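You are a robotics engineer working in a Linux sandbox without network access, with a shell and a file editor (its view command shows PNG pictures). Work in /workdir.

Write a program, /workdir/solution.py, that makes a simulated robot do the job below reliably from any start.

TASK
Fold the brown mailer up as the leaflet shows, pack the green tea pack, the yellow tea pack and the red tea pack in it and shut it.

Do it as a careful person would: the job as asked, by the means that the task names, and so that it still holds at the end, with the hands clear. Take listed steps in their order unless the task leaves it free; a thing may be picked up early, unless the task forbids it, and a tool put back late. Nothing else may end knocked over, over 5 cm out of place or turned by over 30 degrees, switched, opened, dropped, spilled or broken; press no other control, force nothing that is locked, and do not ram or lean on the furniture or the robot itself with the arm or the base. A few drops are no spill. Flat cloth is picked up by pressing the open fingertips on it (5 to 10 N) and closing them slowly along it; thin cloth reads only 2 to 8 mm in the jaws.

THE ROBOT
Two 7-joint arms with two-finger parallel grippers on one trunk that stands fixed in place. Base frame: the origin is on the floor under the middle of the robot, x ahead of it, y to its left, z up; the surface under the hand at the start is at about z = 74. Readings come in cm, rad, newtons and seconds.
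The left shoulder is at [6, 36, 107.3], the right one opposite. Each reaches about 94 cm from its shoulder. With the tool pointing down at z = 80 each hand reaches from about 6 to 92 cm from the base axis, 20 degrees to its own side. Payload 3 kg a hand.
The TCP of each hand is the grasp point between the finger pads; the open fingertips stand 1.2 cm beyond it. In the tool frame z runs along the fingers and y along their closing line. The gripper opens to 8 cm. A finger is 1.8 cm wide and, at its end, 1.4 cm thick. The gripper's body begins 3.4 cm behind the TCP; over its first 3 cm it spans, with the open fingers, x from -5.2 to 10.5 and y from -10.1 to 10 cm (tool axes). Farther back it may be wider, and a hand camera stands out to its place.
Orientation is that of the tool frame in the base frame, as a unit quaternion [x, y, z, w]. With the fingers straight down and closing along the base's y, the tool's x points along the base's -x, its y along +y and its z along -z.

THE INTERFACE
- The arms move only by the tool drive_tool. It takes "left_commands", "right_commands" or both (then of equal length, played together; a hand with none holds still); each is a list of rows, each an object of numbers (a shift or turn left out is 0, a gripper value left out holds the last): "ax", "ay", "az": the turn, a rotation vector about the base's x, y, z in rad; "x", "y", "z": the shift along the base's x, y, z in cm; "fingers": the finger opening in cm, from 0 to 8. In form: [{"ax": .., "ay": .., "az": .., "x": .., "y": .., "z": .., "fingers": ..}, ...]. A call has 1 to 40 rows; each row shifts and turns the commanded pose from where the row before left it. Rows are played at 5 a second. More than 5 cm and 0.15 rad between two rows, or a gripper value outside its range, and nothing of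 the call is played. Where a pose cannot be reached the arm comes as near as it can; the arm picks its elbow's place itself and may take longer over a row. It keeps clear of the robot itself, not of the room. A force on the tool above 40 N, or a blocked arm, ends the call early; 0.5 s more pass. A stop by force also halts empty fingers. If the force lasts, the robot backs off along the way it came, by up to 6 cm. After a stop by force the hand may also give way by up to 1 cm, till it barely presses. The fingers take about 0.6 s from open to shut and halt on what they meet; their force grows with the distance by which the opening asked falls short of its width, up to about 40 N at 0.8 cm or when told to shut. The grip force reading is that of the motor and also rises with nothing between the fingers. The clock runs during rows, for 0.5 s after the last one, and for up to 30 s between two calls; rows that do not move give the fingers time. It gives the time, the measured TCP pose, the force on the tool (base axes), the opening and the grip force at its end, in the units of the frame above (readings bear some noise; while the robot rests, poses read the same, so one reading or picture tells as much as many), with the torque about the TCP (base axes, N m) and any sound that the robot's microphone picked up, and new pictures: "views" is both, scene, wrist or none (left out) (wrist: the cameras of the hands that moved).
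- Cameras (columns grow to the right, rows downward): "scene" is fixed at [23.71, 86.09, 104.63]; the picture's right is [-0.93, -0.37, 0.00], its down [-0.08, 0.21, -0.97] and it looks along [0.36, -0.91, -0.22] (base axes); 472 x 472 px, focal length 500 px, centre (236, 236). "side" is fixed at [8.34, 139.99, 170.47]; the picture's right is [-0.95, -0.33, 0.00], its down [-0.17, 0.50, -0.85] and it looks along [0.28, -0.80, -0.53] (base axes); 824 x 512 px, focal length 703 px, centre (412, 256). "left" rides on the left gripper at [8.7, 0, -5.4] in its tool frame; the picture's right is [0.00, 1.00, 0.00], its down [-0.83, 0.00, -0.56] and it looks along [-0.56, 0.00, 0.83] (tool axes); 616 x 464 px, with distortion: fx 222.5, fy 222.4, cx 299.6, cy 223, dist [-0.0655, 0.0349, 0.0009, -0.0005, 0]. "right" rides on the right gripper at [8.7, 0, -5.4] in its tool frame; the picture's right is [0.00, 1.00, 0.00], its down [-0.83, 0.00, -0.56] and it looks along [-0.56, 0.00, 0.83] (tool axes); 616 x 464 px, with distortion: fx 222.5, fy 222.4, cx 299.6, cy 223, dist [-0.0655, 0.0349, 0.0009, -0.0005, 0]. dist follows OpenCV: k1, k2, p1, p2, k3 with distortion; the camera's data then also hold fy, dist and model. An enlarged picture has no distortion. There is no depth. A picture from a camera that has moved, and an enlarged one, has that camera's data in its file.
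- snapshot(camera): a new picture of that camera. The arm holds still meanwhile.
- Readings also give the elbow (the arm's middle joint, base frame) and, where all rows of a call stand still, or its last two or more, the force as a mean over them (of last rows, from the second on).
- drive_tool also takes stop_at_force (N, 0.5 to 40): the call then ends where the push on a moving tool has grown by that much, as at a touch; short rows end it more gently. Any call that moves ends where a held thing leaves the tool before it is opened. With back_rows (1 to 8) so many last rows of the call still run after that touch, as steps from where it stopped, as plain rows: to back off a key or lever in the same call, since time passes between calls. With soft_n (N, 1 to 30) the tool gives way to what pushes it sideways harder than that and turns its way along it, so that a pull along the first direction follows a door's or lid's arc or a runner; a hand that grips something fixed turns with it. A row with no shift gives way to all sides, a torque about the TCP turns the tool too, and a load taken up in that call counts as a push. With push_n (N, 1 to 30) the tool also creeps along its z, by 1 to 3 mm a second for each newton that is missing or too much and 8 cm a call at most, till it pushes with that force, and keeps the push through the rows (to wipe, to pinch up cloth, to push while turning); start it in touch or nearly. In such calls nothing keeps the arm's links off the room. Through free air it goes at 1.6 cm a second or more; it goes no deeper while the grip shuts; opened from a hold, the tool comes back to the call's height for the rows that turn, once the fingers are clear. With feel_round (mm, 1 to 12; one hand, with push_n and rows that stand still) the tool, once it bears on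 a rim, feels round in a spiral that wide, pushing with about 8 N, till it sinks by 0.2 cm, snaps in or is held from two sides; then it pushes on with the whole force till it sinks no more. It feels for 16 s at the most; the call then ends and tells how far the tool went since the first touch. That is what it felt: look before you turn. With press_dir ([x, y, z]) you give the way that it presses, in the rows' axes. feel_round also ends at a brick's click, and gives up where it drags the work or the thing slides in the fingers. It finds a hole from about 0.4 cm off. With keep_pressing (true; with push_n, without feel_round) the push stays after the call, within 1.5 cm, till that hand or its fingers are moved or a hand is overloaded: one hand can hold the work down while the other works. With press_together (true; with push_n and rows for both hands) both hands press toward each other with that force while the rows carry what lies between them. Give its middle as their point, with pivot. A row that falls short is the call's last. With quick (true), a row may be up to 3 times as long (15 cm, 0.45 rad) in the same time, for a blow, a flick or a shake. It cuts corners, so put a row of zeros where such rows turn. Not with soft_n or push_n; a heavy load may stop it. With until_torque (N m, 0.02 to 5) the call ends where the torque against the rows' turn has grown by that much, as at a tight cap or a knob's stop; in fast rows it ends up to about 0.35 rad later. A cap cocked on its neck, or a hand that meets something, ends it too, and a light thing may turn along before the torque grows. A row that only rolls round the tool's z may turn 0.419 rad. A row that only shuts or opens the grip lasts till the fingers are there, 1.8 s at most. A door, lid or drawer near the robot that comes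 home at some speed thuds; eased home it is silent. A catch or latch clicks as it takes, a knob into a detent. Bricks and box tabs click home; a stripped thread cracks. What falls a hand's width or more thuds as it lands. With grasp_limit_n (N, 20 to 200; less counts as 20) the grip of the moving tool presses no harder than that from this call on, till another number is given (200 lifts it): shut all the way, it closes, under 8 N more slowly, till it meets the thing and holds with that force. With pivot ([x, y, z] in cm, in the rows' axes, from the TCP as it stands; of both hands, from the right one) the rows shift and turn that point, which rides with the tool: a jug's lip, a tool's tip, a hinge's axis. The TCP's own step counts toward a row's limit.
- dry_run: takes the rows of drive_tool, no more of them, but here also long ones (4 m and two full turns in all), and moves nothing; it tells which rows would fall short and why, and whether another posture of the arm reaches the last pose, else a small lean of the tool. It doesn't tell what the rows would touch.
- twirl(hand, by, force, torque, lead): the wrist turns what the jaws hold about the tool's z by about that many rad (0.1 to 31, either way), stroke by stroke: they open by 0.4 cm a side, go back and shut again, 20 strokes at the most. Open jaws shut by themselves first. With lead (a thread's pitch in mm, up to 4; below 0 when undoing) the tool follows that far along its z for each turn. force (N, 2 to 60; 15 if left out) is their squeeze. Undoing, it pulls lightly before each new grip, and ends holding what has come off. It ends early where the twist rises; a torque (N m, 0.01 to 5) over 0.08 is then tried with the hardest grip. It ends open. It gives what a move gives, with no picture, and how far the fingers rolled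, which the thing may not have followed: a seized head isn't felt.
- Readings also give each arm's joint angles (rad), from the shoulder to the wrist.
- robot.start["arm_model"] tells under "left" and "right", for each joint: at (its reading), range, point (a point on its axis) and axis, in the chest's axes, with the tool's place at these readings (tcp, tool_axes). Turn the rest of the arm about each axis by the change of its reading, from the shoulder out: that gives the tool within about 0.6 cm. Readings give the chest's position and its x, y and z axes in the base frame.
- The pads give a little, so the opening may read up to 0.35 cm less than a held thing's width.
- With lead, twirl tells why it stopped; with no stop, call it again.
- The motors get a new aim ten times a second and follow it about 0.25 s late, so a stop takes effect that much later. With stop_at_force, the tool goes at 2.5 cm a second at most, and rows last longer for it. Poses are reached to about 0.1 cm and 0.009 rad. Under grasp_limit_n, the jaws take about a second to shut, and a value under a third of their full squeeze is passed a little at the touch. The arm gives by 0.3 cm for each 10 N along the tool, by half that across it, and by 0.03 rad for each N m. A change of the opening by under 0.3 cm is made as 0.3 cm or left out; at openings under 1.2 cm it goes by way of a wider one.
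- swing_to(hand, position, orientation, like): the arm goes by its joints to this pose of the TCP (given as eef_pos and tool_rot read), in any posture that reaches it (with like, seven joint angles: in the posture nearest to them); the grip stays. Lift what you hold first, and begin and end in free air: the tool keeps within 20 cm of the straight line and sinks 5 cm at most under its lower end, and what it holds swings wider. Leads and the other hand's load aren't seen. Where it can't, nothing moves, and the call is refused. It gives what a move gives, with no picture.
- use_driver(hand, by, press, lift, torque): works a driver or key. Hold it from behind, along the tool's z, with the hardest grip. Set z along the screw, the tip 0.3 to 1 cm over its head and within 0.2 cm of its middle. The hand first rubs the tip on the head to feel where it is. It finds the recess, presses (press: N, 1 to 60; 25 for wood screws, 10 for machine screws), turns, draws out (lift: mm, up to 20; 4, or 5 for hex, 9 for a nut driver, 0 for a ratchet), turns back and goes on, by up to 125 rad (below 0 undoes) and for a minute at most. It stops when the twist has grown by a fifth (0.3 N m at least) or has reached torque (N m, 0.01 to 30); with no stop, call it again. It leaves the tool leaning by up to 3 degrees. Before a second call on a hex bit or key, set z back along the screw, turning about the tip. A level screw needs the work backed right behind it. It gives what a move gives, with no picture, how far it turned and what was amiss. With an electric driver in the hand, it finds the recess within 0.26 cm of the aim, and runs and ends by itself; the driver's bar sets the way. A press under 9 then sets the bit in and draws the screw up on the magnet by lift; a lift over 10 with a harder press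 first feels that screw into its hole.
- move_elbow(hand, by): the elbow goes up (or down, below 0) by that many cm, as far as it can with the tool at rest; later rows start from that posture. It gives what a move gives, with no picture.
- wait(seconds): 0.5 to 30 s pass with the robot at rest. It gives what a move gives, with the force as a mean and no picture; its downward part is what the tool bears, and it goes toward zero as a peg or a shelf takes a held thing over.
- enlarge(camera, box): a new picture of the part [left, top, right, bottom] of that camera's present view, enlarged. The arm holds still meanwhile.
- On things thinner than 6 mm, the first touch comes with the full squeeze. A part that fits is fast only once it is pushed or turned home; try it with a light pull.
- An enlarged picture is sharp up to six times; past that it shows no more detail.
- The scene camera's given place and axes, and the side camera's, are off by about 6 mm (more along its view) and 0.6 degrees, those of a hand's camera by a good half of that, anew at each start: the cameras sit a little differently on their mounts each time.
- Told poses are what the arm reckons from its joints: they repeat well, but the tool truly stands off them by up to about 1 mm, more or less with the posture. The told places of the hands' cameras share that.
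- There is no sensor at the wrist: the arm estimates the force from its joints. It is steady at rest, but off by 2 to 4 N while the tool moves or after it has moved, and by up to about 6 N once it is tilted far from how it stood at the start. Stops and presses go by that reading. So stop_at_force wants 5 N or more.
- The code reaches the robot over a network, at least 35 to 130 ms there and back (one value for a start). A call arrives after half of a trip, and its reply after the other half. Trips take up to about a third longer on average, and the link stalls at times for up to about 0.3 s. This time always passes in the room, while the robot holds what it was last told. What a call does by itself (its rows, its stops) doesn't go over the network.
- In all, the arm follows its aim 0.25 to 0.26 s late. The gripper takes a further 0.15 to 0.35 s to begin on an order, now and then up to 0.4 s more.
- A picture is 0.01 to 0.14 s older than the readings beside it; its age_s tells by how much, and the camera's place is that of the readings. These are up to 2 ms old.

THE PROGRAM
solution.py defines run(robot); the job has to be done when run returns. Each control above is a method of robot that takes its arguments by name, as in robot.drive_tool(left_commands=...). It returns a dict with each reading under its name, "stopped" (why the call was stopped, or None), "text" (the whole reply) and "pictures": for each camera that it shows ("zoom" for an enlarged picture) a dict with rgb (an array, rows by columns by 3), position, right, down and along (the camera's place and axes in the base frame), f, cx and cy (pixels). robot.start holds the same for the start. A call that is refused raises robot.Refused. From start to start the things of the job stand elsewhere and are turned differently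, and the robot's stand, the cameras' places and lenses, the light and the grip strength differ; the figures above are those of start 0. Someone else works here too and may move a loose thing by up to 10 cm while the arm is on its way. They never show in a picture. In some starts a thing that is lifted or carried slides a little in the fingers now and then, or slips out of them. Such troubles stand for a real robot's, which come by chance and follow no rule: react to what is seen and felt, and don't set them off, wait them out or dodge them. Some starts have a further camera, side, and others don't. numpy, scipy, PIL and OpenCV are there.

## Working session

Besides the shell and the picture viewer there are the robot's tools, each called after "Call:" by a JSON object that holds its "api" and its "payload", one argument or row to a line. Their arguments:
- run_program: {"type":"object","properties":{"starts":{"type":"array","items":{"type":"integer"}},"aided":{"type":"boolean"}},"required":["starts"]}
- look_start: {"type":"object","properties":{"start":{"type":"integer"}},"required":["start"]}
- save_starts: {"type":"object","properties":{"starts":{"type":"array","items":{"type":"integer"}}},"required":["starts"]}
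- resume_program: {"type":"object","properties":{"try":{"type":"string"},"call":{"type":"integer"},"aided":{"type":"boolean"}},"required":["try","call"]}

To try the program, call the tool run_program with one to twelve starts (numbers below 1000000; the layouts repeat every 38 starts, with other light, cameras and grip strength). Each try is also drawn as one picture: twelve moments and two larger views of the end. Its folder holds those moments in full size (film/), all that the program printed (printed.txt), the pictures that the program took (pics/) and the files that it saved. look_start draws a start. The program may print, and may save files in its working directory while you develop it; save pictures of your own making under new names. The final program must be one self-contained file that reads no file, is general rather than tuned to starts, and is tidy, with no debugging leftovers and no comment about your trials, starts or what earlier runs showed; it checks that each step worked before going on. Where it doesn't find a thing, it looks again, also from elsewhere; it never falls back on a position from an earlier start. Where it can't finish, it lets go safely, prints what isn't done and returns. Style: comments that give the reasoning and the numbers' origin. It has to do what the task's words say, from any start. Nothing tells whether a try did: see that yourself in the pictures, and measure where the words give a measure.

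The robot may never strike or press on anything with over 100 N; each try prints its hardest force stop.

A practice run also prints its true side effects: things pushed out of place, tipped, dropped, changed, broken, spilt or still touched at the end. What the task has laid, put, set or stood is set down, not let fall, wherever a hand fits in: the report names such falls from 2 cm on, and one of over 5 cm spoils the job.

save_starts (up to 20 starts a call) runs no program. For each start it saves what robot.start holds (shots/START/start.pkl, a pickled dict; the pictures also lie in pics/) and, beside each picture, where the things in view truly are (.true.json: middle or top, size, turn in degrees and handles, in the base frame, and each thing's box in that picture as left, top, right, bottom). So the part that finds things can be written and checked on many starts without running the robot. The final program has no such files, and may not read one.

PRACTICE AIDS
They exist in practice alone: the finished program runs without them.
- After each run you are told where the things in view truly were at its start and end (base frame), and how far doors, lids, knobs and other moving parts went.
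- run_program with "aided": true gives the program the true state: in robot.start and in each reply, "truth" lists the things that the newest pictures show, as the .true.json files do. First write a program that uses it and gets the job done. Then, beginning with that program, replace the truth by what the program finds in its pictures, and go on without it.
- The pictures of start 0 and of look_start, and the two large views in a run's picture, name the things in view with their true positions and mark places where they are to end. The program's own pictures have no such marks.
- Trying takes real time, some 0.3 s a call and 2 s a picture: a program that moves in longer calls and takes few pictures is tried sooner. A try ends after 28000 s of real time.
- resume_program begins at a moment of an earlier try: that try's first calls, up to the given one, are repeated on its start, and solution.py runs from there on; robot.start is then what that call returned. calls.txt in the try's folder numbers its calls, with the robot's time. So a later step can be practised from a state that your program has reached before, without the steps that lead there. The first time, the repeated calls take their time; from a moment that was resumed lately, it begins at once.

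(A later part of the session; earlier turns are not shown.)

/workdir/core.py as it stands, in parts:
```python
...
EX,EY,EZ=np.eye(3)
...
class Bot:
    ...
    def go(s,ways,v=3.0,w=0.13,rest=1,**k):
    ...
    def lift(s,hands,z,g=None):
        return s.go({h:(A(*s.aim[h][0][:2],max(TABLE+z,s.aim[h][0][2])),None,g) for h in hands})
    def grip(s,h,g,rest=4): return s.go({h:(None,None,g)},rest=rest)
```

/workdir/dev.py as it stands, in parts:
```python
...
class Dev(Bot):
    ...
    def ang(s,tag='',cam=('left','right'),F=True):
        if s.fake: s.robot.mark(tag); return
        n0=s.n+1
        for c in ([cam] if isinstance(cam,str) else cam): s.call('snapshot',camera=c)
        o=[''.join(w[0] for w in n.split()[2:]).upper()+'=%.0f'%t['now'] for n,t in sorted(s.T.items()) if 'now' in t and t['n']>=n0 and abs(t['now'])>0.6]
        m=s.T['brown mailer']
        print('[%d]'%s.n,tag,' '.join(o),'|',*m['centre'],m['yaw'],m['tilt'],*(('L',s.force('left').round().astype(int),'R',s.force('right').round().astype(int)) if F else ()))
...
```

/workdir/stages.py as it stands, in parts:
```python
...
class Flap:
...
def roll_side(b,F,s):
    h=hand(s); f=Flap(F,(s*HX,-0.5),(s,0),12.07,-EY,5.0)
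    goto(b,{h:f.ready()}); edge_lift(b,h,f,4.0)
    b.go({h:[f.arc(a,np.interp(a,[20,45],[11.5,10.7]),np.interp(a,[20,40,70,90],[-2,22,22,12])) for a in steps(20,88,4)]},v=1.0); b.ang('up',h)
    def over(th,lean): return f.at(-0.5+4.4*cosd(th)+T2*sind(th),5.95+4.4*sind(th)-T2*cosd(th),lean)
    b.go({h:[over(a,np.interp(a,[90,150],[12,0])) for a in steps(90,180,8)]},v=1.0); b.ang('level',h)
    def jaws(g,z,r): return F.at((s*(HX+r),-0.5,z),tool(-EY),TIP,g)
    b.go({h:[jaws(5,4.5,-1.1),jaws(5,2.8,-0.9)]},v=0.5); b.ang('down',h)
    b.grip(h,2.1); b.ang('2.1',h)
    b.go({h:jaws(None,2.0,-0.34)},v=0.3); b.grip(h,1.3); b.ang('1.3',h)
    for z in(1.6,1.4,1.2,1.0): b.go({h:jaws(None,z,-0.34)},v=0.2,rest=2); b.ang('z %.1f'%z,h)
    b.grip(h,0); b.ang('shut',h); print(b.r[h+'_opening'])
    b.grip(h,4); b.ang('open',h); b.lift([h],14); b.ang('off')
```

Call:
{"api": "resume_program", "payload": {
  "try": "runs/034_start26",
  "call": 119,
  "aided": true
}}

```text
start 26: the program ran to its end; ended at 243 s after 43 calls; force stops 0; side effects: parcel front is still touched; parcel left back ear is still touched; picture: runs/036_start26/film.png
truly, at the start (base frame, cm): brown mailer middle [59.0, -10.0, 74.1], turned -91.0 degrees; green tea pack middle [79.3, 19.6, 75.5], turned -99.0 degrees; brown mailer inside top [59.4, -10.0, 74.3], turned -91.0 degrees; yellow tea pack middle [70.9, -37.1, 75.5], turned 90.0 degrees; red tea pack middle [87.6, -27.3, 75.5], turned 176.0 degrees; brown mailer left inner wall middle [59.3, 9.1, 74.1], turned to 0.0 degrees (shut 90.0, open 0.0); brown mailer left wall top middle [59.2, 5.9, 74.1], turned to 0.0 degrees (shut 90.0, open 0.0); brown mailer left front ear middle [50.5, 2.2, 74.1], turned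 to -0.0 degrees (shut 90.0, open 0.0); brown mailer left outer wall middle [59.2, 2.7, 74.1], turned to -0.0 degrees (shut 90.0, open 0.0); brown mailer left back ear middle [67.8, 2.0, 74.1], turned to 0.0 degrees (shut 90.0, open 0.0); brown mailer front wall middle [50.3, -9.9, 74.1], turned to -0.0 degrees (shut 90.0, open 0.0); brown mailer right front ear middle [50.2, -22.0, 74.1], turned to -0.0 degrees (shut 90.0, open 0.0); brown mailer right inner wall middle [58.8, -29.2, 74.1], turned to 0.0 degrees (shut 90.0, open 0.0); brown mailer right wall top middle [58.8, -26.0, 74.1], turned to 0.0 degrees (shut 90.0, open 0.0); brown mailer back wall middle [67.8, -10.1, 74.1], turned to -0.0 degrees (shut 90.0, open 0.0); brown mailer left lid wing middle [76.7, 0.6, 74.1], turned to 0.0 degrees (shut 90.0, open 0.0)
truly, at the end (base frame, cm): brown mailer middle [56.6, 0.2, 74.3], turned -104.0 degrees; green tea pack middle [79.3, 19.6, 75.5], turned -99.0 degrees; brown mailer inside top [57.0, 0.1, 74.4], turned -104.0 degrees; yellow tea pack middle [70.9, -37.1, 75.5], turned 90.0 degrees; red tea pack middle [87.6, -27.3, 75.5], turned 176.0 degrees; brown mailer left front ear middle [55.9, 10.2, 77.1], turned to 90.2 degrees (shut 90.0, open 0.0); brown mailer right inner wall middle [54.1, -10.2, 80.6], turned to 64.3 degrees (shut 90.0, open 0.0); brown mailer left outer wall middle [59.8, 12.5, 74.3], turned to 0.2 degrees (shut 90.0, open 0.0); brown mailer front wall middle [51.0, 1.6, 77.3], turned to 91.5 degrees (shut 90.0, open 0.0); brown mailer right lid wing middle [60.8, -12.1, 85.8], turned to 0.3 degrees (shut 90.0, open 0.0); brown mailer left back ear middle [62.5, 8.5, 77.2], turned to 89.8 degrees (shut 90.0, open 0.0); brown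 mailer right wall top middle [53.4, -12.8, 79.2], turned to 42.4 degrees (shut 90.0, open 0.0); brown mailer left wall top middle [60.6, 15.7, 74.3], turned to 0.0 degrees (shut 90.0, open 0.0); brown mailer right front ear middle [51.2, -8.2, 77.1], turned to 89.3 degrees (shut 90.0, open 0.0); brown mailer right back ear middle [57.7, -10.0, 77.2], turned to 87.3 degrees (shut 90.0, open 0.0); brown mailer right outer wall middle [53.7, -11.1, 76.6], turned to 51.5 degrees (shut 90.0, open 0.0)
truly, parts that move: brown mailer left inner wall turns from 90 (shut) to 0 (open) degrees: 0 at the start, 0 to 0 on the way, 0 at the end; brown mailer left wall top turns from 90 (shut) to 0 (open) degrees: 0 at the start, 0 to 0 on the way, 0 at the end; brown mailer left front ear turns from 90 (shut) to 0 (open) degrees: -0 at the start, -0 to 90.2 on the way, 90.2 at the end; brown mailer left outer wall turns from 90 (shut) to 0 (open) degrees: -0 at the start, -0 to 0.2 on the way, 0.2 at the end; brown mailer left back ear turns from 90 (shut) to 0 (open) degrees: 0 at the start, 0 to 91.1 on the way, 89.8 at the end; brown mailer front wall turns from 90 (shut) to 0 (open) degrees: -0 at the start, -0 to 92.3 on the way, 91.5 at the end; brown mailer right front ear turns from 90 (shut) to 0 (open) degrees: -0 at the start, -0 to 89.6 on the way, 89.3 at the end; brown mailer right inner wall turns from 90 (shut) to 0 (open) degrees: 0 at the start, 0 to 110.5 on the way, 64.3 at the end
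[7] held FW=92 LBE=91 LFE=90 RBE=90 RFE=90 | 56.6 0.2 74.2 -104.0 1 L [0 4 3] R [-3  1 -1]
[15] lifted BW=91 FW=92 LBE=91 LFE=90 RFE=90 RIW=12 ROW=8 RWT=12 | 56.7 0.4 74.2 -104.0 1 L [2 8 3] R [-2 -7  1]
[17] up FW=92 LBE=91 LFE=90 RBE=90 RFE=90 RIW=12 ROW=61 RWT=43 | 56.7 0.3 74.2 -104.0 1 L [2 6 3] R [ 0 -3  2]
[19] level FW=92 LBE=91 LFE=90 RBE=90 RFE=90 RIW=18 ROW=81 RWT=82 | 56.7 0.3 74.2 -104.0 1 L [3 4 1] R [-3 -2  8]
[21] down BW=90 FW=92 LBE=91 LFE=90 RBE=89 RFE=89 RIW=86 ROW=86 RWT=58 | 56.7 0.3 74.2 -104.0 1 L [2 4 3] R [1 2 2]
[23] 2.1 BW=90 FW=92 LBE=91 LFE=90 RBE=90 RFE=90 RIW=98 ROW=90 RWT=64 | 56.7 0.2 74.3 -104.0 1 L [2 3 4] R [-1 -1  0]
  !! 24 stopped in row 4 (right hand): the held thing left the tool; the commanded pose is now the measured one
[26] 1.3 BW=86 FW=91 LBE=90 LFE=90 RBE=90 RFE=90 RIW=102 ROW=90 RWT=71 | 56.6 0.2 74.3 -104.0 1 L [2 4 2] R [-1  0  1]
[28] z 1.6 BW=86 FW=91 LBE=90 LFE=90 RBE=90 RFE=90 RIW=103 ROW=90 RWT=71 | 56.6 0.2 74.2 -104.0 1 L [ 2  4 -1] R [0 1 9]
[30] z 1.4 BW=86 FW=91 LBE=90 LFE=90 RBE=90 RFE=90 RIW=104 ROW=90 RWT=70 | 56.7 0.2 74.2 -104.0 1 L [ 2  4 -1] R [-1  0 10]
[32] z 1.2 BW=86 FW=91 LBE=90 LFE=90 RBE=90 RFE=90 RIW=104 ROW=90 RWT=70 | 56.7 0.2 74.2 -104.0 1 L [ 3  4 -2] R [-3  0 14]
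[34] z 1.0 BW=86 FW=91 LBE=90 LFE=90 RBE=90 RFE=90 RIW=104 ROW=90 RWT=70 | 56.7 0.2 74.2 -104.0 1 L [ 3  4 -3] R [-4 -1 19]
[36] shut BW=86 FW=91 LBE=90 LFE=90 RBE=90 RFE=90 RIW=110 ROW=90 RWT=70 | 56.7 0.3 74.2 -104.0 0 L [ 4  5 -3] R [-3 -5 19]
0.91
[38] open BW=86 FW=92 LBE=90 LFE=90 RBE=90 RFE=90 RIW=94 ROW=88 RWT=66 | 56.7 0.2 74.3 -104.0 1 L [2 3 1] R [0 1 1]
[41] off FW=92 LBE=90 LFE=90 RBE=87 RFE=89 RIW=64 ROW=52 RWT=42 | 56.6 0.2 74.3 -104.0 1 L [2 2 2] R [0 1 0]
```

```bash
cd /workdir && cat > fl.py <<'EOF'
import re,sys,glob
run=glob.glob('runs/%s*'%sys.argv[3])[0] if len(sys.argv)>3 else sorted(glob.glob('runs/*'))[-1]
for x in open(run+'/log.txt').read().split('#### ')[1:]:
    n=int(x.split()[0])
    if int(sys.argv[1])<=n<=int(sys.argv[2]) and 'eef_pos' in x:
        g=lambda k:re.search(k+r': (.*)',x).group(1).replace(' ','')
        print(n,g('t'),*[h[0].upper()+' z%s g%s f%s'%(eval(g(h+'_eef_pos'))[2],g(h+'_opening'),g(h+'_finger_force')) for h in('left','right')],[l[:100] for l in x.split('\n')[1:] if l and not l.startswith(('t:','left','right','chest','stops so'))])
EOF
python3 fl.py 16 31 035; python3 fl.py 18 38 036
```

```text
16 219.7 L z76.75 g0.26 f36.9 R z85.14 g4.94 f0.0 []
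18 223.2 L z76.68 g0.26 f37.3 R z81.47 g4.94 f0.1 []
20 224.8 L z76.69 g0.26 f37.2 R z79.76 g4.97 f0.0 []
21 226.3 L z76.71 g0.26 f37.3 R z78.79 g3.9 f1.6 []
22 227.5 L z76.71 g0.26 f36.3 R z77.79 g3.9 f1.1 []
24 228.9 L z76.74 g0.26 f37.0 R z77.71 g2.94 f2.6 []
26 230.2 L z76.79 g0.26 f37.0 R z77.7 g2.03 f2.8 ['stopped in row 3 (right hand): the held thing left the tool; the commanded pose is now the measured ']
28 231.6 L z76.83 g0.26 f37.1 R z77.79 g1.22 f7.3 ['stopped in row 3 (right hand): the held thing left the tool; the commanded pose is now the measured ']
30 233.6 L z76.84 g0.26 f37.2 R z77.78 g0.88 f37.1 []
18 223.1 L z76.73 g0.26 f36.6 R z81.5 g4.94 f0.1 []
20 225.5 L z76.75 g0.26 f37.1 R z77.97 g4.99 f0.3 []
22 227.7 L z76.78 g0.26 f37.2 R z77.86 g2.16 f3.2 []
24 229.2 L z76.84 g0.26 f37.1 R z77.37 g2.11 f0.4 ['stopped in row 4 (right hand): the held thing left the tool; the commanded pose is now the measured ']
25 231.4 L z76.86 g0.26 f37.1 R z77.39 g1.38 f6.7 []
27 233.2 L z76.79 g0.26 f37.0 R z77.21 g1.35 f5.7 []
29 234.4 L z76.79 g0.26 f37.5 R z77.01 g1.33 f4.7 []
31 235.6 L z76.78 g0.26 f37.1 R z76.99 g1.33 f4.3 []
33 236.8 L z76.77 g0.26 f37.0 R z76.96 g1.33 f5.1 []
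35 238.6 L z76.76 g0.26 f37.0 R z76.96 g0.91 f37.3 []
37 241.5 L z76.82 g0.26 f36.9 R z77.1 g4.0 f0.0 []
```

```bash
cd /workdir && python3 - <<'EOF'
s=open('stages.py').read()
a=s.index("    b.go({h:[jaws(5,4.5")
s=s[:a].replace("12.07,-EY,5.0","12.07,-EY,6.0")+'''    b.go({h:[jaws(6,4.5,-0.6),jaws(6,3.2,-0.34),jaws(6,2.0,-0.34)]},v=0.5); b.ang('down',h)
    b.grip(h,3.5); b.ang('3.5',h); b.grip(h,1.3); b.ang('1.3',h)
    b.go({h:jaws(None,1.3,-0.34)},v=0.2,rest=2); b.ang('pressed',h)
    b.grip(h,0); b.ang('shut',h); print(b.r[h+'_opening'])
    b.grip(h,4); b.ang('open',h); b.lift([h],14); b.ang('off')
'''
open('stages.py','w').write(s)
EOF
./mk
```

```text
(no output)
```

Call:
{"api": "resume_program", "payload": {
  "try": "runs/034_start26",
  "call": 119,
  "aided": true
}}

```text
start 26: the program ran to its end; ended at 238 s after 36 calls; force stops 0; side effects: parcel front is still touched; parcel left back ear is still touched; picture: runs/037_start26/film.png
truly, at the start (base frame, cm): brown mailer middle [59.0, -10.0, 74.1], turned -91.0 degrees; green tea pack middle [79.3, 19.6, 75.5], turned -99.0 degrees; brown mailer inside top [59.4, -10.0, 74.3], turned -91.0 degrees; yellow tea pack middle [70.9, -37.1, 75.5], turned 90.0 degrees; red tea pack middle [87.6, -27.3, 75.5], turned 176.0 degrees; brown mailer left inner wall middle [59.3, 9.1, 74.1], turned to 0.0 degrees (shut 90.0, open 0.0); brown mailer left wall top middle [59.2, 5.9, 74.1], turned to 0.0 degrees (shut 90.0, open 0.0); brown mailer left front ear middle [50.5, 2.2, 74.1], turned to -0.0 degrees (shut 90.0, open 0.0); brown mailer left outer wall middle [59.2, 2.7, 74.1], turned to -0.0 degrees (shut 90.0, open 0.0); brown mailer left back ear middle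 [67.8, 2.0, 74.1], turned to 0.0 degrees (shut 90.0, open 0.0); brown mailer front wall middle [50.3, -9.9, 74.1], turned to -0.0 degrees (shut 90.0, open 0.0); brown mailer right front ear middle [50.2, -22.0, 74.1], turned to -0.0 degrees (shut 90.0, open 0.0); brown mailer right inner wall middle [58.8, -29.2, 74.1], turned to 0.0 degrees (shut 90.0, open 0.0); brown mailer right wall top middle [58.8, -26.0, 74.1], turned to 0.0 degrees (shut 90.0, open 0.0); brown mailer back wall middle [67.8, -10.1, 74.1], turned to -0.0 degrees (shut 90.0, open 0.0); brown mailer left lid wing middle [76.7, 0.6, 74.1], turned to 0.0 degrees (shut 90.0, open 0.0)
truly, at the end (base frame, cm): brown mailer middle [56.6, 0.3, 74.2], turned -104.0 degrees; green tea pack middle [79.3, 19.6, 75.5], turned -99.0 degrees; brown mailer inside top [57.0, 0.2, 74.4], turned -104.0 degrees; yellow tea pack middle [70.9, -37.1, 75.5], turned 90.0 degrees; red tea pack middle [87.6, -27.3, 75.5], turned 176.0 degrees; brown mailer left front ear middle [55.9, 10.2, 77.0], turned to 90.2 degrees (shut 90.0, open 0.0); brown mailer right lid wing middle [60.0, -11.7, 85.8], turned to 0.3 degrees (shut 90.0, open 0.0); brown mailer right inner wall middle [54.1, -10.2, 80.6], turned to 63.8 degrees (shut 90.0, open 0.0); brown mailer left outer wall middle [59.7, 12.6, 74.3], turned to 0.3 degrees (shut 90.0, open 0.0); brown mailer front wall middle [51.1, 1.7, 77.2], turned to 92.2 degrees (shut 90.0, open 0.0); brown mailer left back ear middle [62.2, 8.6, 77.0], turned to 91.0 degrees (shut 90.0, open 0.0); brown mailer right wall top middle [53.5, -12.8, 79.1], turned to 41.9 degrees (shut 90.0, open 0.0); brown mailer left wall top middle [60.5, 15.8, 74.3], turned to 0.0 degrees (shut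 90.0, open 0.0); brown mailer right front ear middle [51.3, -8.2, 77.0], turned to 89.2 degrees (shut 90.0, open 0.0); brown mailer right outer wall middle [53.8, -11.1, 76.5], turned to 51.2 degrees (shut 90.0, open 0.0); brown mailer right back ear middle [57.6, -9.8, 77.0], turned to 89.4 degrees (shut 90.0, open 0.0)
truly, parts that move: brown mailer left inner wall turns from 90 (shut) to 0 (open) degrees: 0 at the start, 0 to 0 on the way, 0 at the end; brown mailer left wall top turns from 90 (shut) to 0 (open) degrees: 0 at the start, 0 to 0 on the way, 0 at the end; brown mailer left front ear turns from 90 (shut) to 0 (open) degrees: -0 at the start, -0 to 90.2 on the way, 90.2 at the end; brown mailer left outer wall turns from 90 (shut) to 0 (open) degrees: -0 at the start, -0 to 0.3 on the way, 0.3 at the end; brown mailer left back ear turns from 90 (shut) to 0 (open) degrees: 0 at the start, 0 to 91.3 on the way, 91 at the end; brown mailer front wall turns from 90 (shut) to 0 (open) degrees: -0 at the start, -0 to 92.3 on the way, 92.2 at the end; brown mailer right front ear turns from 90 (shut) to 0 (open) degrees: -0 at the start, -0 to 89.6 on the way, 89.2 at the end; brown mailer right inner wall turns from 90 (shut) to 0 (open) degrees: 0 at the start, 0 to 111 on the way, 63.8 at the end
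[7] held FW=92 LBE=91 LFE=90 RBE=90 RFE=90 | 56.6 0.2 74.2 -104.0 1 L [0 4 3] R [-3  1 -1]
[15] lifted BW=91 FW=92 LBE=91 LFE=90 RFE=90 RIW=11 ROW=9 RWT=11 | 56.7 0.4 74.2 -104.0 1 L [2 8 3] R [-2 -6  1]
[17] up FW=92 LBE=91 LFE=90 RBE=90 RFE=90 RIW=12 ROW=60 RWT=44 | 56.7 0.3 74.2 -104.0 1 L [2 4 2] R [ 0 -2  2]
[19] level FW=92 LBE=91 LFE=90 RBE=90 RFE=90 RIW=20 ROW=80 RWT=81 | 56.7 0.3 74.2 -104.0 1 L [3 3 1] R [-3 -3  9]
[21] down BW=90 FW=92 LBE=91 LFE=90 RBE=89 RFE=89 RIW=92 ROW=87 RWT=59 | 56.7 0.3 74.2 -104.0 1 L [1 3 3] R [0 1 3]
[23] 3.5 BW=90 FW=92 LBE=91 LFE=90 RBE=90 RFE=90 RIW=101 ROW=89 RWT=60 | 56.6 0.2 74.2 -104.0 1 L [0 1 4] R [1 2 2]
[25] 1.3 BW=90 FW=92 LBE=91 LFE=90 RBE=90 RFE=90 RIW=111 ROW=90 RWT=64 | 56.6 0.2 74.3 -104.0 1 L [0 2 4] R [0 1 1]
[27] pressed BW=90 FW=92 LBE=91 LFE=90 RBE=90 RFE=90 RIW=104 ROW=90 RWT=70 | 56.6 0.2 74.2 -104.0 0 L [1 0 1] R [-5  1 14]
[29] shut BW=90 FW=92 LBE=91 LFE=90 RBE=90 RFE=90 RIW=111 ROW=90 RWT=69 | 56.7 0.3 74.2 -104.0 0 L [3 2 0] R [-1 -1 11]
0.91
[31] open BW=90 FW=92 LBE=91 LFE=90 RBE=90 RFE=90 RIW=95 ROW=89 RWT=66 | 56.7 0.3 74.2 -104.0 1 L [1 3 4] R [1 1 2]
[34] off FW=92 LBE=91 LFE=90 RBE=89 RFE=89 RIW=64 ROW=51 RWT=42 | 56.6 0.3 74.2 -104.0 1 L [2 3 4] R [0 0 0]
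```

```bash
cd /workdir && ls && cat core.py dev.py && cat e.py mk
```

```text
core.py
dev.py
e.py
fake.py
fl.py
kin.py
lg.py
lib0.py
links.py
log.txt
m1.png
m2.png
mk
model.py
mont.py
pics
pm.py
runs
scan.py
shots
solution.py
stages.py
start0
summ.py
t.py
vis.py
import numpy as np
from scipy.spatial.transform import Rotation as Rot
TABLE=74.0
HANDS=('left','right')
def A(*v): return np.array(v,float)
def unit(v): v=np.asarray(v,float); return v/np.linalg.norm(v)
def sind(a): return np.sin(np.radians(a))
def cosd(a): return np.cos(np.radians(a))
def turn(axis,deg): return Rot.from_rotvec(unit(axis)*np.radians(deg))
EX,EY,EZ=np.eye(3)
def tool(cam,lean=0,toward=None):
    """fingers down, camera toward cam, then the wrist leaned by so many degrees toward a level direction"""
    x=unit(cam); R=Rot.from_matrix(np.c_[x,np.cross(-EZ,x),-EZ])
    return R if not lean else turn(np.cross(EZ,cam if toward is None else toward),lean)*R
def steps(a,b,d): return np.linspace(a,b,1+max(1,int(np.ceil(abs(b-a)/d))))
TIP=(0,0,1.2)
class Frame:
    def __init__(s,p,R): s.p=np.asarray(p,float); s.R=R
    @staticmethod
    def flat(x,y,yaw): return Frame((x,y,TABLE),turn(EZ,yaw))
    @property
    def yaw(s): v=s.R.apply(EX); return np.degrees(np.arctan2(v[1],v[0]))
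    def __call__(s,q): return s.p+s.R.apply(q)
    def local(s,q): return s.R.inv().apply(np.asarray(q,float)-s.p)
    def at(s,point,R,off=TIP,g=None):
        R=s.R*R; return (s(point)-R.apply(off),R,g)
    def about(s,point,axis,deg):
        R=s.R*turn(axis,deg); return Frame(s(point)-R.apply(point),R)
class Trouble(Exception): pass
def rod(k,t):
    K=np.array([[0,-k[2],k[1]],[k[2],0,-k[0]],[-k[1],k[0],0]]); return np.eye(3)+np.sin(t)*K+(1-np.cos(t))*K@K
class Arm:
    def __init__(s,start,h):
        m=start['arm_model'][h]; c=np.array(start['chest position']); C=np.array(start['chest axes']).T
        s.q0=np.array(m['at']); s.lim=np.array(m['range']); s.pt=np.array(m['point'])@C.T+c; s.ax=np.array(m['axis'])@C.T
        s.ax/=np.linalg.norm(s.ax,axis=1)[:,None]
        s.tcp=C@m['tcp']+c; s.R0=C@np.array(m['tool_axes']).T
    def fk(s,q):
        R=np.eye(3); t=np.zeros(3); P=[]; Z=[]
        for i in range(7):
            p=R@s.pt[i]+t; z=R@s.ax[i]; P.append(p); Z.append(z)
            Q=rod(z,q[i]-s.q0[i]); R=Q@R; t=Q@(t-p)+p
        return R@s.tcp+t,R@s.R0,np.array(P),np.array(Z)
    def ik(s,p,R,q,it=50,ns=0.15):
        R=R.as_matrix(); q=np.array(q,float); mid=s.lim.mean(1); half=(s.lim[:,1]-s.lim[:,0])/2
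        for k in range(it):
            x,M,P,Z=s.fk(q)
            e=np.r_[(p-x)/30,Rot.from_matrix(R@M.T).as_rotvec()]
            J=np.r_[np.cross(Z,x-P).T/30,Z.T]
            Ji=J.T@np.linalg.inv(J@J.T+1e-4*np.eye(6))
            u=(q-mid)/half
            dq=Ji@e+(np.eye(7)-Ji@J)@(-ns*(u**5*2+0.15*u))*(k<it-3)
            q=np.clip(q+dq*min(1,0.35/max(1e-9,abs(dq).max())),*s.lim.T)
        x,M,P,Z=s.fk(q)
        err=max(np.linalg.norm(p-x),30*Rot.from_matrix(R@M.T).magnitude())
        return q,(np.minimum(q-s.lim[:,0],s.lim[:,1]-q).min() if err<0.3 else -err)
class Bot:
    def __init__(s,robot,start=None):
        s.robot=robot; s.r=robot.start; s.n=0
        s.arm={h:Arm(start or robot.start,h) for h in HANDS}
        s.aim={h:s.pose(h) for h in HANDS}
    def pose(s,h): return np.array(s.r[h+'_eef_pos'],float),Rot.from_quat(s.r[h+'_tool_rot'])
    def force(s,h): return np.array(s.r[h+'_wrist_force'])
    def joints(s,h): return np.array(s.r[h+'_joint angles'])
    def call(s,name,**k):
        s.n+=1; r=getattr(s.robot,name)(**k)
        if 'left_eef_pos' in r: s.r=r
        return r
    def wait(s,t): s.call('wait',seconds=t)
    def rewind(s,h,p,R,start=None):
        """rotation vector from the present aim to R that keeps joint 7 in its range"""
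        p0,R0=s.aim[h]; base=s.arm[h].pt[0]; side=1 if h=='left' else -1
        z0,z1=R0.apply(EZ),R.apply(EZ); ax=np.cross(z0,z1); n=np.linalg.norm(ax)
        swing=Rot.from_rotvec(ax/n*np.arctan2(n,z0@z1)) if n>1e-6 else Rot.identity()
        twist=((swing*R0).inv()*R).as_rotvec()[2]
        az=lambda q:np.arctan2(q[1]-base[1],q[0]-base[0])
        q7=s.joints(h)[6]-side*(twist+az(p)-az(p0 if start is None else start))
        k=np.round((q7-s.arm[h].lim[6].mean())/(2*np.pi))
        return swing,twist+side*2*np.pi*k
    def fly(s,h,p,R,g=None,start=None):
        """waypoints of a free move to (p,R) that turn the wrist the way its range allows"""
        p0,R0=s.aim[h]; swing,twist=s.rewind(h,p,R,start); n=1+int(abs(twist)/0.8)
        return [(p0+(p-p0)*t,Rot.from_rotvec(swing.as_rotvec()*t)*R0*Rot.from_rotvec([0,0,twist*t]),g) for t in np.arange(1,n+1)/n]
    def go(s,ways,v=3.0,w=0.13,rest=1,**k):
        W={h:(x if isinstance(x,list) else [x]) for h,x in ways.items()}
        rows={h:[] for h in W}; cur={h:s.aim[h] for h in W}
        for i in range(max(len(x) for x in W.values())):
            n=1; seg={}
            for h in W:
                t=W[h][min(i,len(W[h])-1)]
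                p=cur[h][0] if t[0] is None else np.asarray(t[0],float); R=cur[h][1] if t[1] is None else t[1]
                dp=p-cur[h][0]; dr=(R*cur[h][1].inv()).as_rotvec()
                n=max(n,int(np.ceil(np.linalg.norm(dp)/v-1e-6)),int(np.ceil(np.linalg.norm(dr)/w-1e-6)))
                seg[h]=(dp,dr,t[2] if len(t)>2 else None); cur[h]=(p,R)
            for h,(dp,dr,g) in seg.items():
                row=dict(zip(('x','y','z','ax','ay','az'),map(float,np.r_[dp,dr]/n)))
                if g is not None: row['fingers']=float(np.clip(g,0,8))
                rows[h]+=[dict(row) for _ in range(n)]
        for h in W: rows[h]+=[{'x':0.0}]*rest
        N=len(rows[h])
        for i in range(0,N,40):
            r=s.call('drive_tool',**{h+'_commands':rows[h][i:i+40] for h in W},**k)
            if r['stopped']:
                for h in HANDS: s.aim[h]=s.pose(h)
                return s.failed(r['stopped'])
            short=[h for h in W if h+' hand out of reach' in r['text']]
            if short:
                s.failed([l for l in r['text'].split('\n') if 'out of reach' in l])
                if i+40>=N:
                    for h in short:
                        if np.linalg.norm(s.pose(h)[0]-cur[h][0])>0.5 or (s.pose(h)[1]*cur[h][1].inv()).magnitude()>0.03: cur[h]=s.pose(h)
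        s.aim.update(cur)
        return True
    def failed(s,why): print('  !!',s.n,str(why)[:170]); return False
    def lift(s,hands,z,g=None):
        return s.go({h:(A(*s.aim[h][0][:2],max(TABLE+z,s.aim[h][0][2])),None,g) for h in hands})
    def grip(s,h,g,rest=4): return s.go({h:(None,None,g)},rest=rest)
import pickle,os
class Dev(Bot):
    def __init__(s,robot):
        s.T={}; Bot.__init__(s,robot,robot.start if 'arm_model' in robot.start else MODEL); s.upd(robot.start); s.fake=type(robot).__name__=='Fake'
    def upd(s,r):
        tr=r.get('truth')
        if isinstance(tr,dict): tr=tr.get('things',tr)
        for t in tr or []: s.T[t['name']]=dict(t,n=s.n)
    def call(s,name,**k):
        r=Bot.call(s,name,**k); s.upd(r)
        with open('log.txt','a') as f: f.write('#### %d %s\n%s\n'%(s.n,name,r['text']))
        for l in r['text'].split('\n'):
            if 'sound' in l or 'click' in l or 'heard' in l: print('  ~',s.n,l[:120])
        return r
    def ang(s,tag='',cam=('left','right'),F=True):
        if s.fake: s.robot.mark(tag); return
        n0=s.n+1
        for c in ([cam] if isinstance(cam,str) else cam): s.call('snapshot',camera=c)
        o=[''.join(w[0] for w in n.split()[2:]).upper()+'=%.0f'%t['now'] for n,t in sorted(s.T.items()) if 'now' in t and t['n']>=n0 and abs(t['now'])>0.6]
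        m=s.T['brown mailer']
        print('[%d]'%s.n,tag,' '.join(o),'|',*m['centre'],m['yaw'],m['tilt'],*(('L',s.force('left').round().astype(int),'R',s.force('right').round().astype(int)) if F else ()))
    def now(s,name): return s.T['brown mailer '+name]['now'] if not s.fake else 30
    def zoom(s,half=24,cam='side',at=None):
        if s.fake: return
        c=s.call('snapshot',camera=cam)['pictures'][cam] if not hasattr(s,'cam_'+cam) else getattr(s,'cam_'+cam); setattr(s,'cam_'+cam,c)
        d=(A(*s.T['brown mailer']['centre'])+[0,0,6] if at is None else at)-c['position']; z=d@c['along']; u=c['cx']+c['f']*(d@c['right'])/z; v=c['cy']+c['f']*(d@c['down'])/z; r=c['f']*half/z
        H,W=c['rgb'].shape[:2]; s.call('enlarge',camera=cam,box=[int(max(0,u-r)),int(max(0,v-r*.75)),int(min(W,u+r)),int(min(H,v+r*.75))])
    def box(s,guess=None):
        if s.fake: return guess or s.robot.box
        s.call('snapshot',camera='side'); m=s.T['brown mailer']; yaw=m['yaw']
        P={n:A(*t['pivot']) for n,t in s.T.items() if 'pivot' in t and t['n']==s.n}
        for k in('outer wall',):
            if 'brown mailer left '+k in P and 'brown mailer right '+k in P:
                d=P['brown mailer right '+k]-P['brown mailer left '+k]; yaw+=np.clip((np.degrees(np.arctan2(d[1],d[0]))-yaw+180)%360-180,-.5,.5)
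        return Frame.flat(m['centre'][0],m['centre'][1],yaw)
def run(robot):
    b=Dev(robot); F=b.box(); s=1
    trap(b,F,s); roll_side(b,F,s); b.zoom(14)
#!/bin/bash
cd /workdir; cat core.py model.py dev.py stages.py e.py > solution.py
```

```bash
cd /workdir && cat stages.py
```

```text
HY=5.91; HX=9.83; EAR=9.48; T2=0.15
def hand(s): return 'right' if s>0 else 'left'
def other(h): return HANDS[h=='left']
def home(h): return A(48,34 if h=='left' else -34,98)
def edge_of(R,d,r):
    """tool point of the fingertip edge that lies r from the closing centre toward d"""
    return (0,r*np.sign(R.apply(EY)@d),1.2)
def goto(b,ways,z=14,via=None):
    """up, over and down to the waypoints; a wrist that must turn far does so at its home"""
    b.lift(list(ways),z); W={}
    for h,(p,R,g) in ways.items():
        top=A(p[0],p[1],max(p[2],TABLE+z)); W[h]=[]
        if abs(b.rewind(h,top,R)[1])>0.5 if via is None else via:
            keep=b.aim[h]; b.aim[h]=(home(h),keep[1]); W[h]=[(home(h),keep[1])]+b.fly(h,home(h),R,g,keep[0])+[(top,R,g)]; b.aim[h]=keep
        else: W[h]=b.fly(h,top,R,g)
    n=max(map(len,W.values())); b.go({h:w[:1]*(n-len(w))+w for h,w in W.items()},v=4.8,w=0.148)
    return b.go(ways)
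def park(b,hands,z=20):
    b.lift(hands,z); b.go({h:(home(h),None) for h in hands},v=4.8)
    b.go({h:b.fly(h,home(h),tool(-EX),8) for h in hands},w=0.148)
def hold_pose(F,X,Y,cam,z): return F.at((X,Y,z),tool(cam),TIP,8)
def press(b,h,F,X,Y,cam): b.go({h:hold_pose(F,X,Y,cam,0.02)},v=0.4,rest=2)
class Flap:
    """a finger's back at the free edge of a flap that lies flat"""
    def __init__(s,F,hinge,out,L,cam,g=0):
        s.F=F; s.hinge=A(*hinge,0); s.out=A(*out,0); s.L=L; s.cam=cam; s.dz=0; s.g=g
    def at(s,r,z,lean=-2,g=None,face=1.35):
        g=s.g if g is None else g
        return s.F.at(s.hinge+s.out*r+EZ*(z+s.dz),tool(s.cam,lean,s.out),edge_of(tool(s.cam),-s.out,face+g/2),g)
    def arc(s,a,r,lean): return s.at(r*cosd(a)+T2*sind(a),T2+r*sind(a)-T2*cosd(a),lean)
    def ready(s): return s.at(s.L+0.7,1.0)
def edge_lift(b,h,f,up,squeeze=0.25,gain=0.08):
    b.go({h:f.at(f.L+0.7,-0.1)},v=0.3,rest=2)
    f.dz+=b.pose(h)[0][2]-f.at(0,0)[0][2]-0.03
    b.go({h:[f.at(f.L+0.7,0.1),f.at(f.L+0.6,0)]})
    b.go({h:f.at(f.L-squeeze,0)},v=0.12)
    b.go({h:[f.at(np.sqrt(f.L**2-z*z)-squeeze-gain*min(z,3),z) for z in steps(0,up,0.4)[1:]]}); b.ang('lifted',h)
def fold_ear(b,F,sx,sy,h,cam=-1,hcam=-1):
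    hh=other(h); f=Flap(F,(sx*EAR,sy*8.3),(sx,0),5.47,cam*EY); spot=(-11.6*sx,0,hcam*EY)
    goto(b,{hh:hold_pose(F,*spot,1.5),h:f.ready()},z=9); press(b,hh,F,*spot)
    edge_lift(b,h,f,2.5)
    b.go({h:[f.arc(a,np.interp(a,[32,90],[5.0,4.3]),np.interp(a,[32,90],[-2,10])) for a in steps(32,158,6)]}); b.wait(4); b.ang('ear over',h)
    b.go({h:[f.arc(a,4.3,10) for a in steps(158,78,10)]+[f.at(2.5,8,10)]}); b.lift([hh],9); b.ang('ear rest',h)
def drag(b,h,F,G,pose,centre=(0,5,0)):
    """slide the pinched blank from frame F to G; pose(frame) gives the hand's waypoint"""
    dy=(G.yaw-F.yaw+180)%360-180; c0,c1=F(centre),G(centre); way=[]
    for t in steps(0,1,1/max(abs(dy)/5,np.linalg.norm(c1-c0)/1.5,1)):
        R=turn(EZ,F.yaw+dy*t); way.append(pose(Frame(c0+(c1-c0)*t-R.apply(centre),R)))
    b.go({h:way},rest=2)
def wall(F,sy,th): return F.about((0,sy*HY,T2),sy*EX,th)
def ear_grip(F,sx,sy,lean,th=0,back=0,g=None,cam=-1):
    """jaws on a standing ear whose wall is at angle th; lean is toward the wall's free edge"""
    return wall(F,sy,th).at((sx*EAR,sy*(HY+2.6),T2+4.1),tool(cam*EY,lean,sy*EY),(0,0,0.3+back),g)
def take_ear(b,h,*a,z=14,**k):
    goto(b,{h:ear_grip(*a,back=3.5,g=5,**k)},z); b.go({h:ear_grip(*a,**k)},v=1.5); b.grip(h,0)
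def leave_ear(b,h,*a,**k):
    b.grip(h,4); b.go({h:ear_grip(*a,back=4,**k)},v=1.5)
def wall_grip(F,sx,th,r,g=None,tilt=0):
    """jaws on the end of the front wall, the pads r up from its hinge"""
    return wall(F,-1,th).at((sx*8.05,-HY-r,T2),turn(EX,90-tilt)*tool(sx*EX),(0,0,0.3),g)
DEEP=2.2
def front_up(b,F,s):
    h,hh=hand(s),hand(-s)
    take_ear(b,h,F,s,-1,22); b.go({h:[ear_grip(F,s,-1,22,a) for a in steps(0,66,5)]}); b.ang('front 66',h)
def hand_over(b,F,s):
    h,hh=hand(s),hand(-s)
    goto(b,{hh:wall_grip(F,-s,65,9,2)}); b.go({hh:wall_grip(F,-s,65,DEEP)},v=1.0); b.grip(hh,0)
    leave_ear(b,h,F,s,-1,22,66); b.lift([h],14); b.go({hh:[wall_grip(F,-s,a,DEEP) for a in steps(65,83,4)]}); b.ang('front 83')
def back_up(b,F,s):
    h,hh=hand(s),hand(-s)
    take_ear(b,h,F,s,1,38); b.go({h:[ear_grip(F,s,1,38,a) for a in steps(0,58,5)]}); b.wait(4)
    b.go({h:[ear_grip(F,s,1,38,a) for a in steps(58,30,5)]}); b.grip(h,2.5); b.ang('back rest',h)
    th=b.now('back wall')
    b.go({h:ear_grip(F,s,1,68,th)}); b.grip(h,0); b.go({h:[ear_grip(F,s,1,68,a) for a in steps(th,92,4)]}); b.ang('back 92')
def trap(b,F,s):
    h,hh=hand(s),hand(-s)
    b.go({hh:wall_grip(F,-s,95,DEEP-0.1)},w=0.05,rest=2)
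    leave_ear(b,h,F,s,1,68,92); b.lift([h],14); b.ang('held')
def roll_side(b,F,s):
    h=hand(s); f=Flap(F,(s*HX,-0.5),(s,0),12.07,-EY,6.0)
    goto(b,{h:f.ready()}); edge_lift(b,h,f,4.0)
    b.go({h:[f.arc(a,np.interp(a,[20,45],[11.5,10.7]),np.interp(a,[20,40,70,90],[-2,22,22,12])) for a in steps(20,88,4)]},v=1.0); b.ang('up',h)
    def over(th,lean): return f.at(-0.5+4.4*cosd(th)+T2*sind(th),5.95+4.4*sind(th)-T2*cosd(th),lean)
    b.go({h:[over(a,np.interp(a,[90,150],[12,0])) for a in steps(90,180,8)]},v=1.0); b.ang('level',h)
    def jaws(g,z,r): return F.at((s*(HX+r),-0.5,z),tool(-EY),TIP,g)
    b.go({h:[jaws(6,4.5,-0.6),jaws(6,3.2,-0.34),jaws(6,2.0,-0.34)]},v=0.5); b.ang('down',h)
    b.grip(h,3.5); b.ang('3.5',h); b.grip(h,1.3); b.ang('1.3',h)
    b.go({h:jaws(None,1.3,-0.34)},v=0.2,rest=2); b.ang('pressed',h)
    b.grip(h,0); b.ang('shut',h); print(b.r[h+'_opening'])
    b.grip(h,4); b.ang('open',h); b.lift([h],14); b.ang('off')
```

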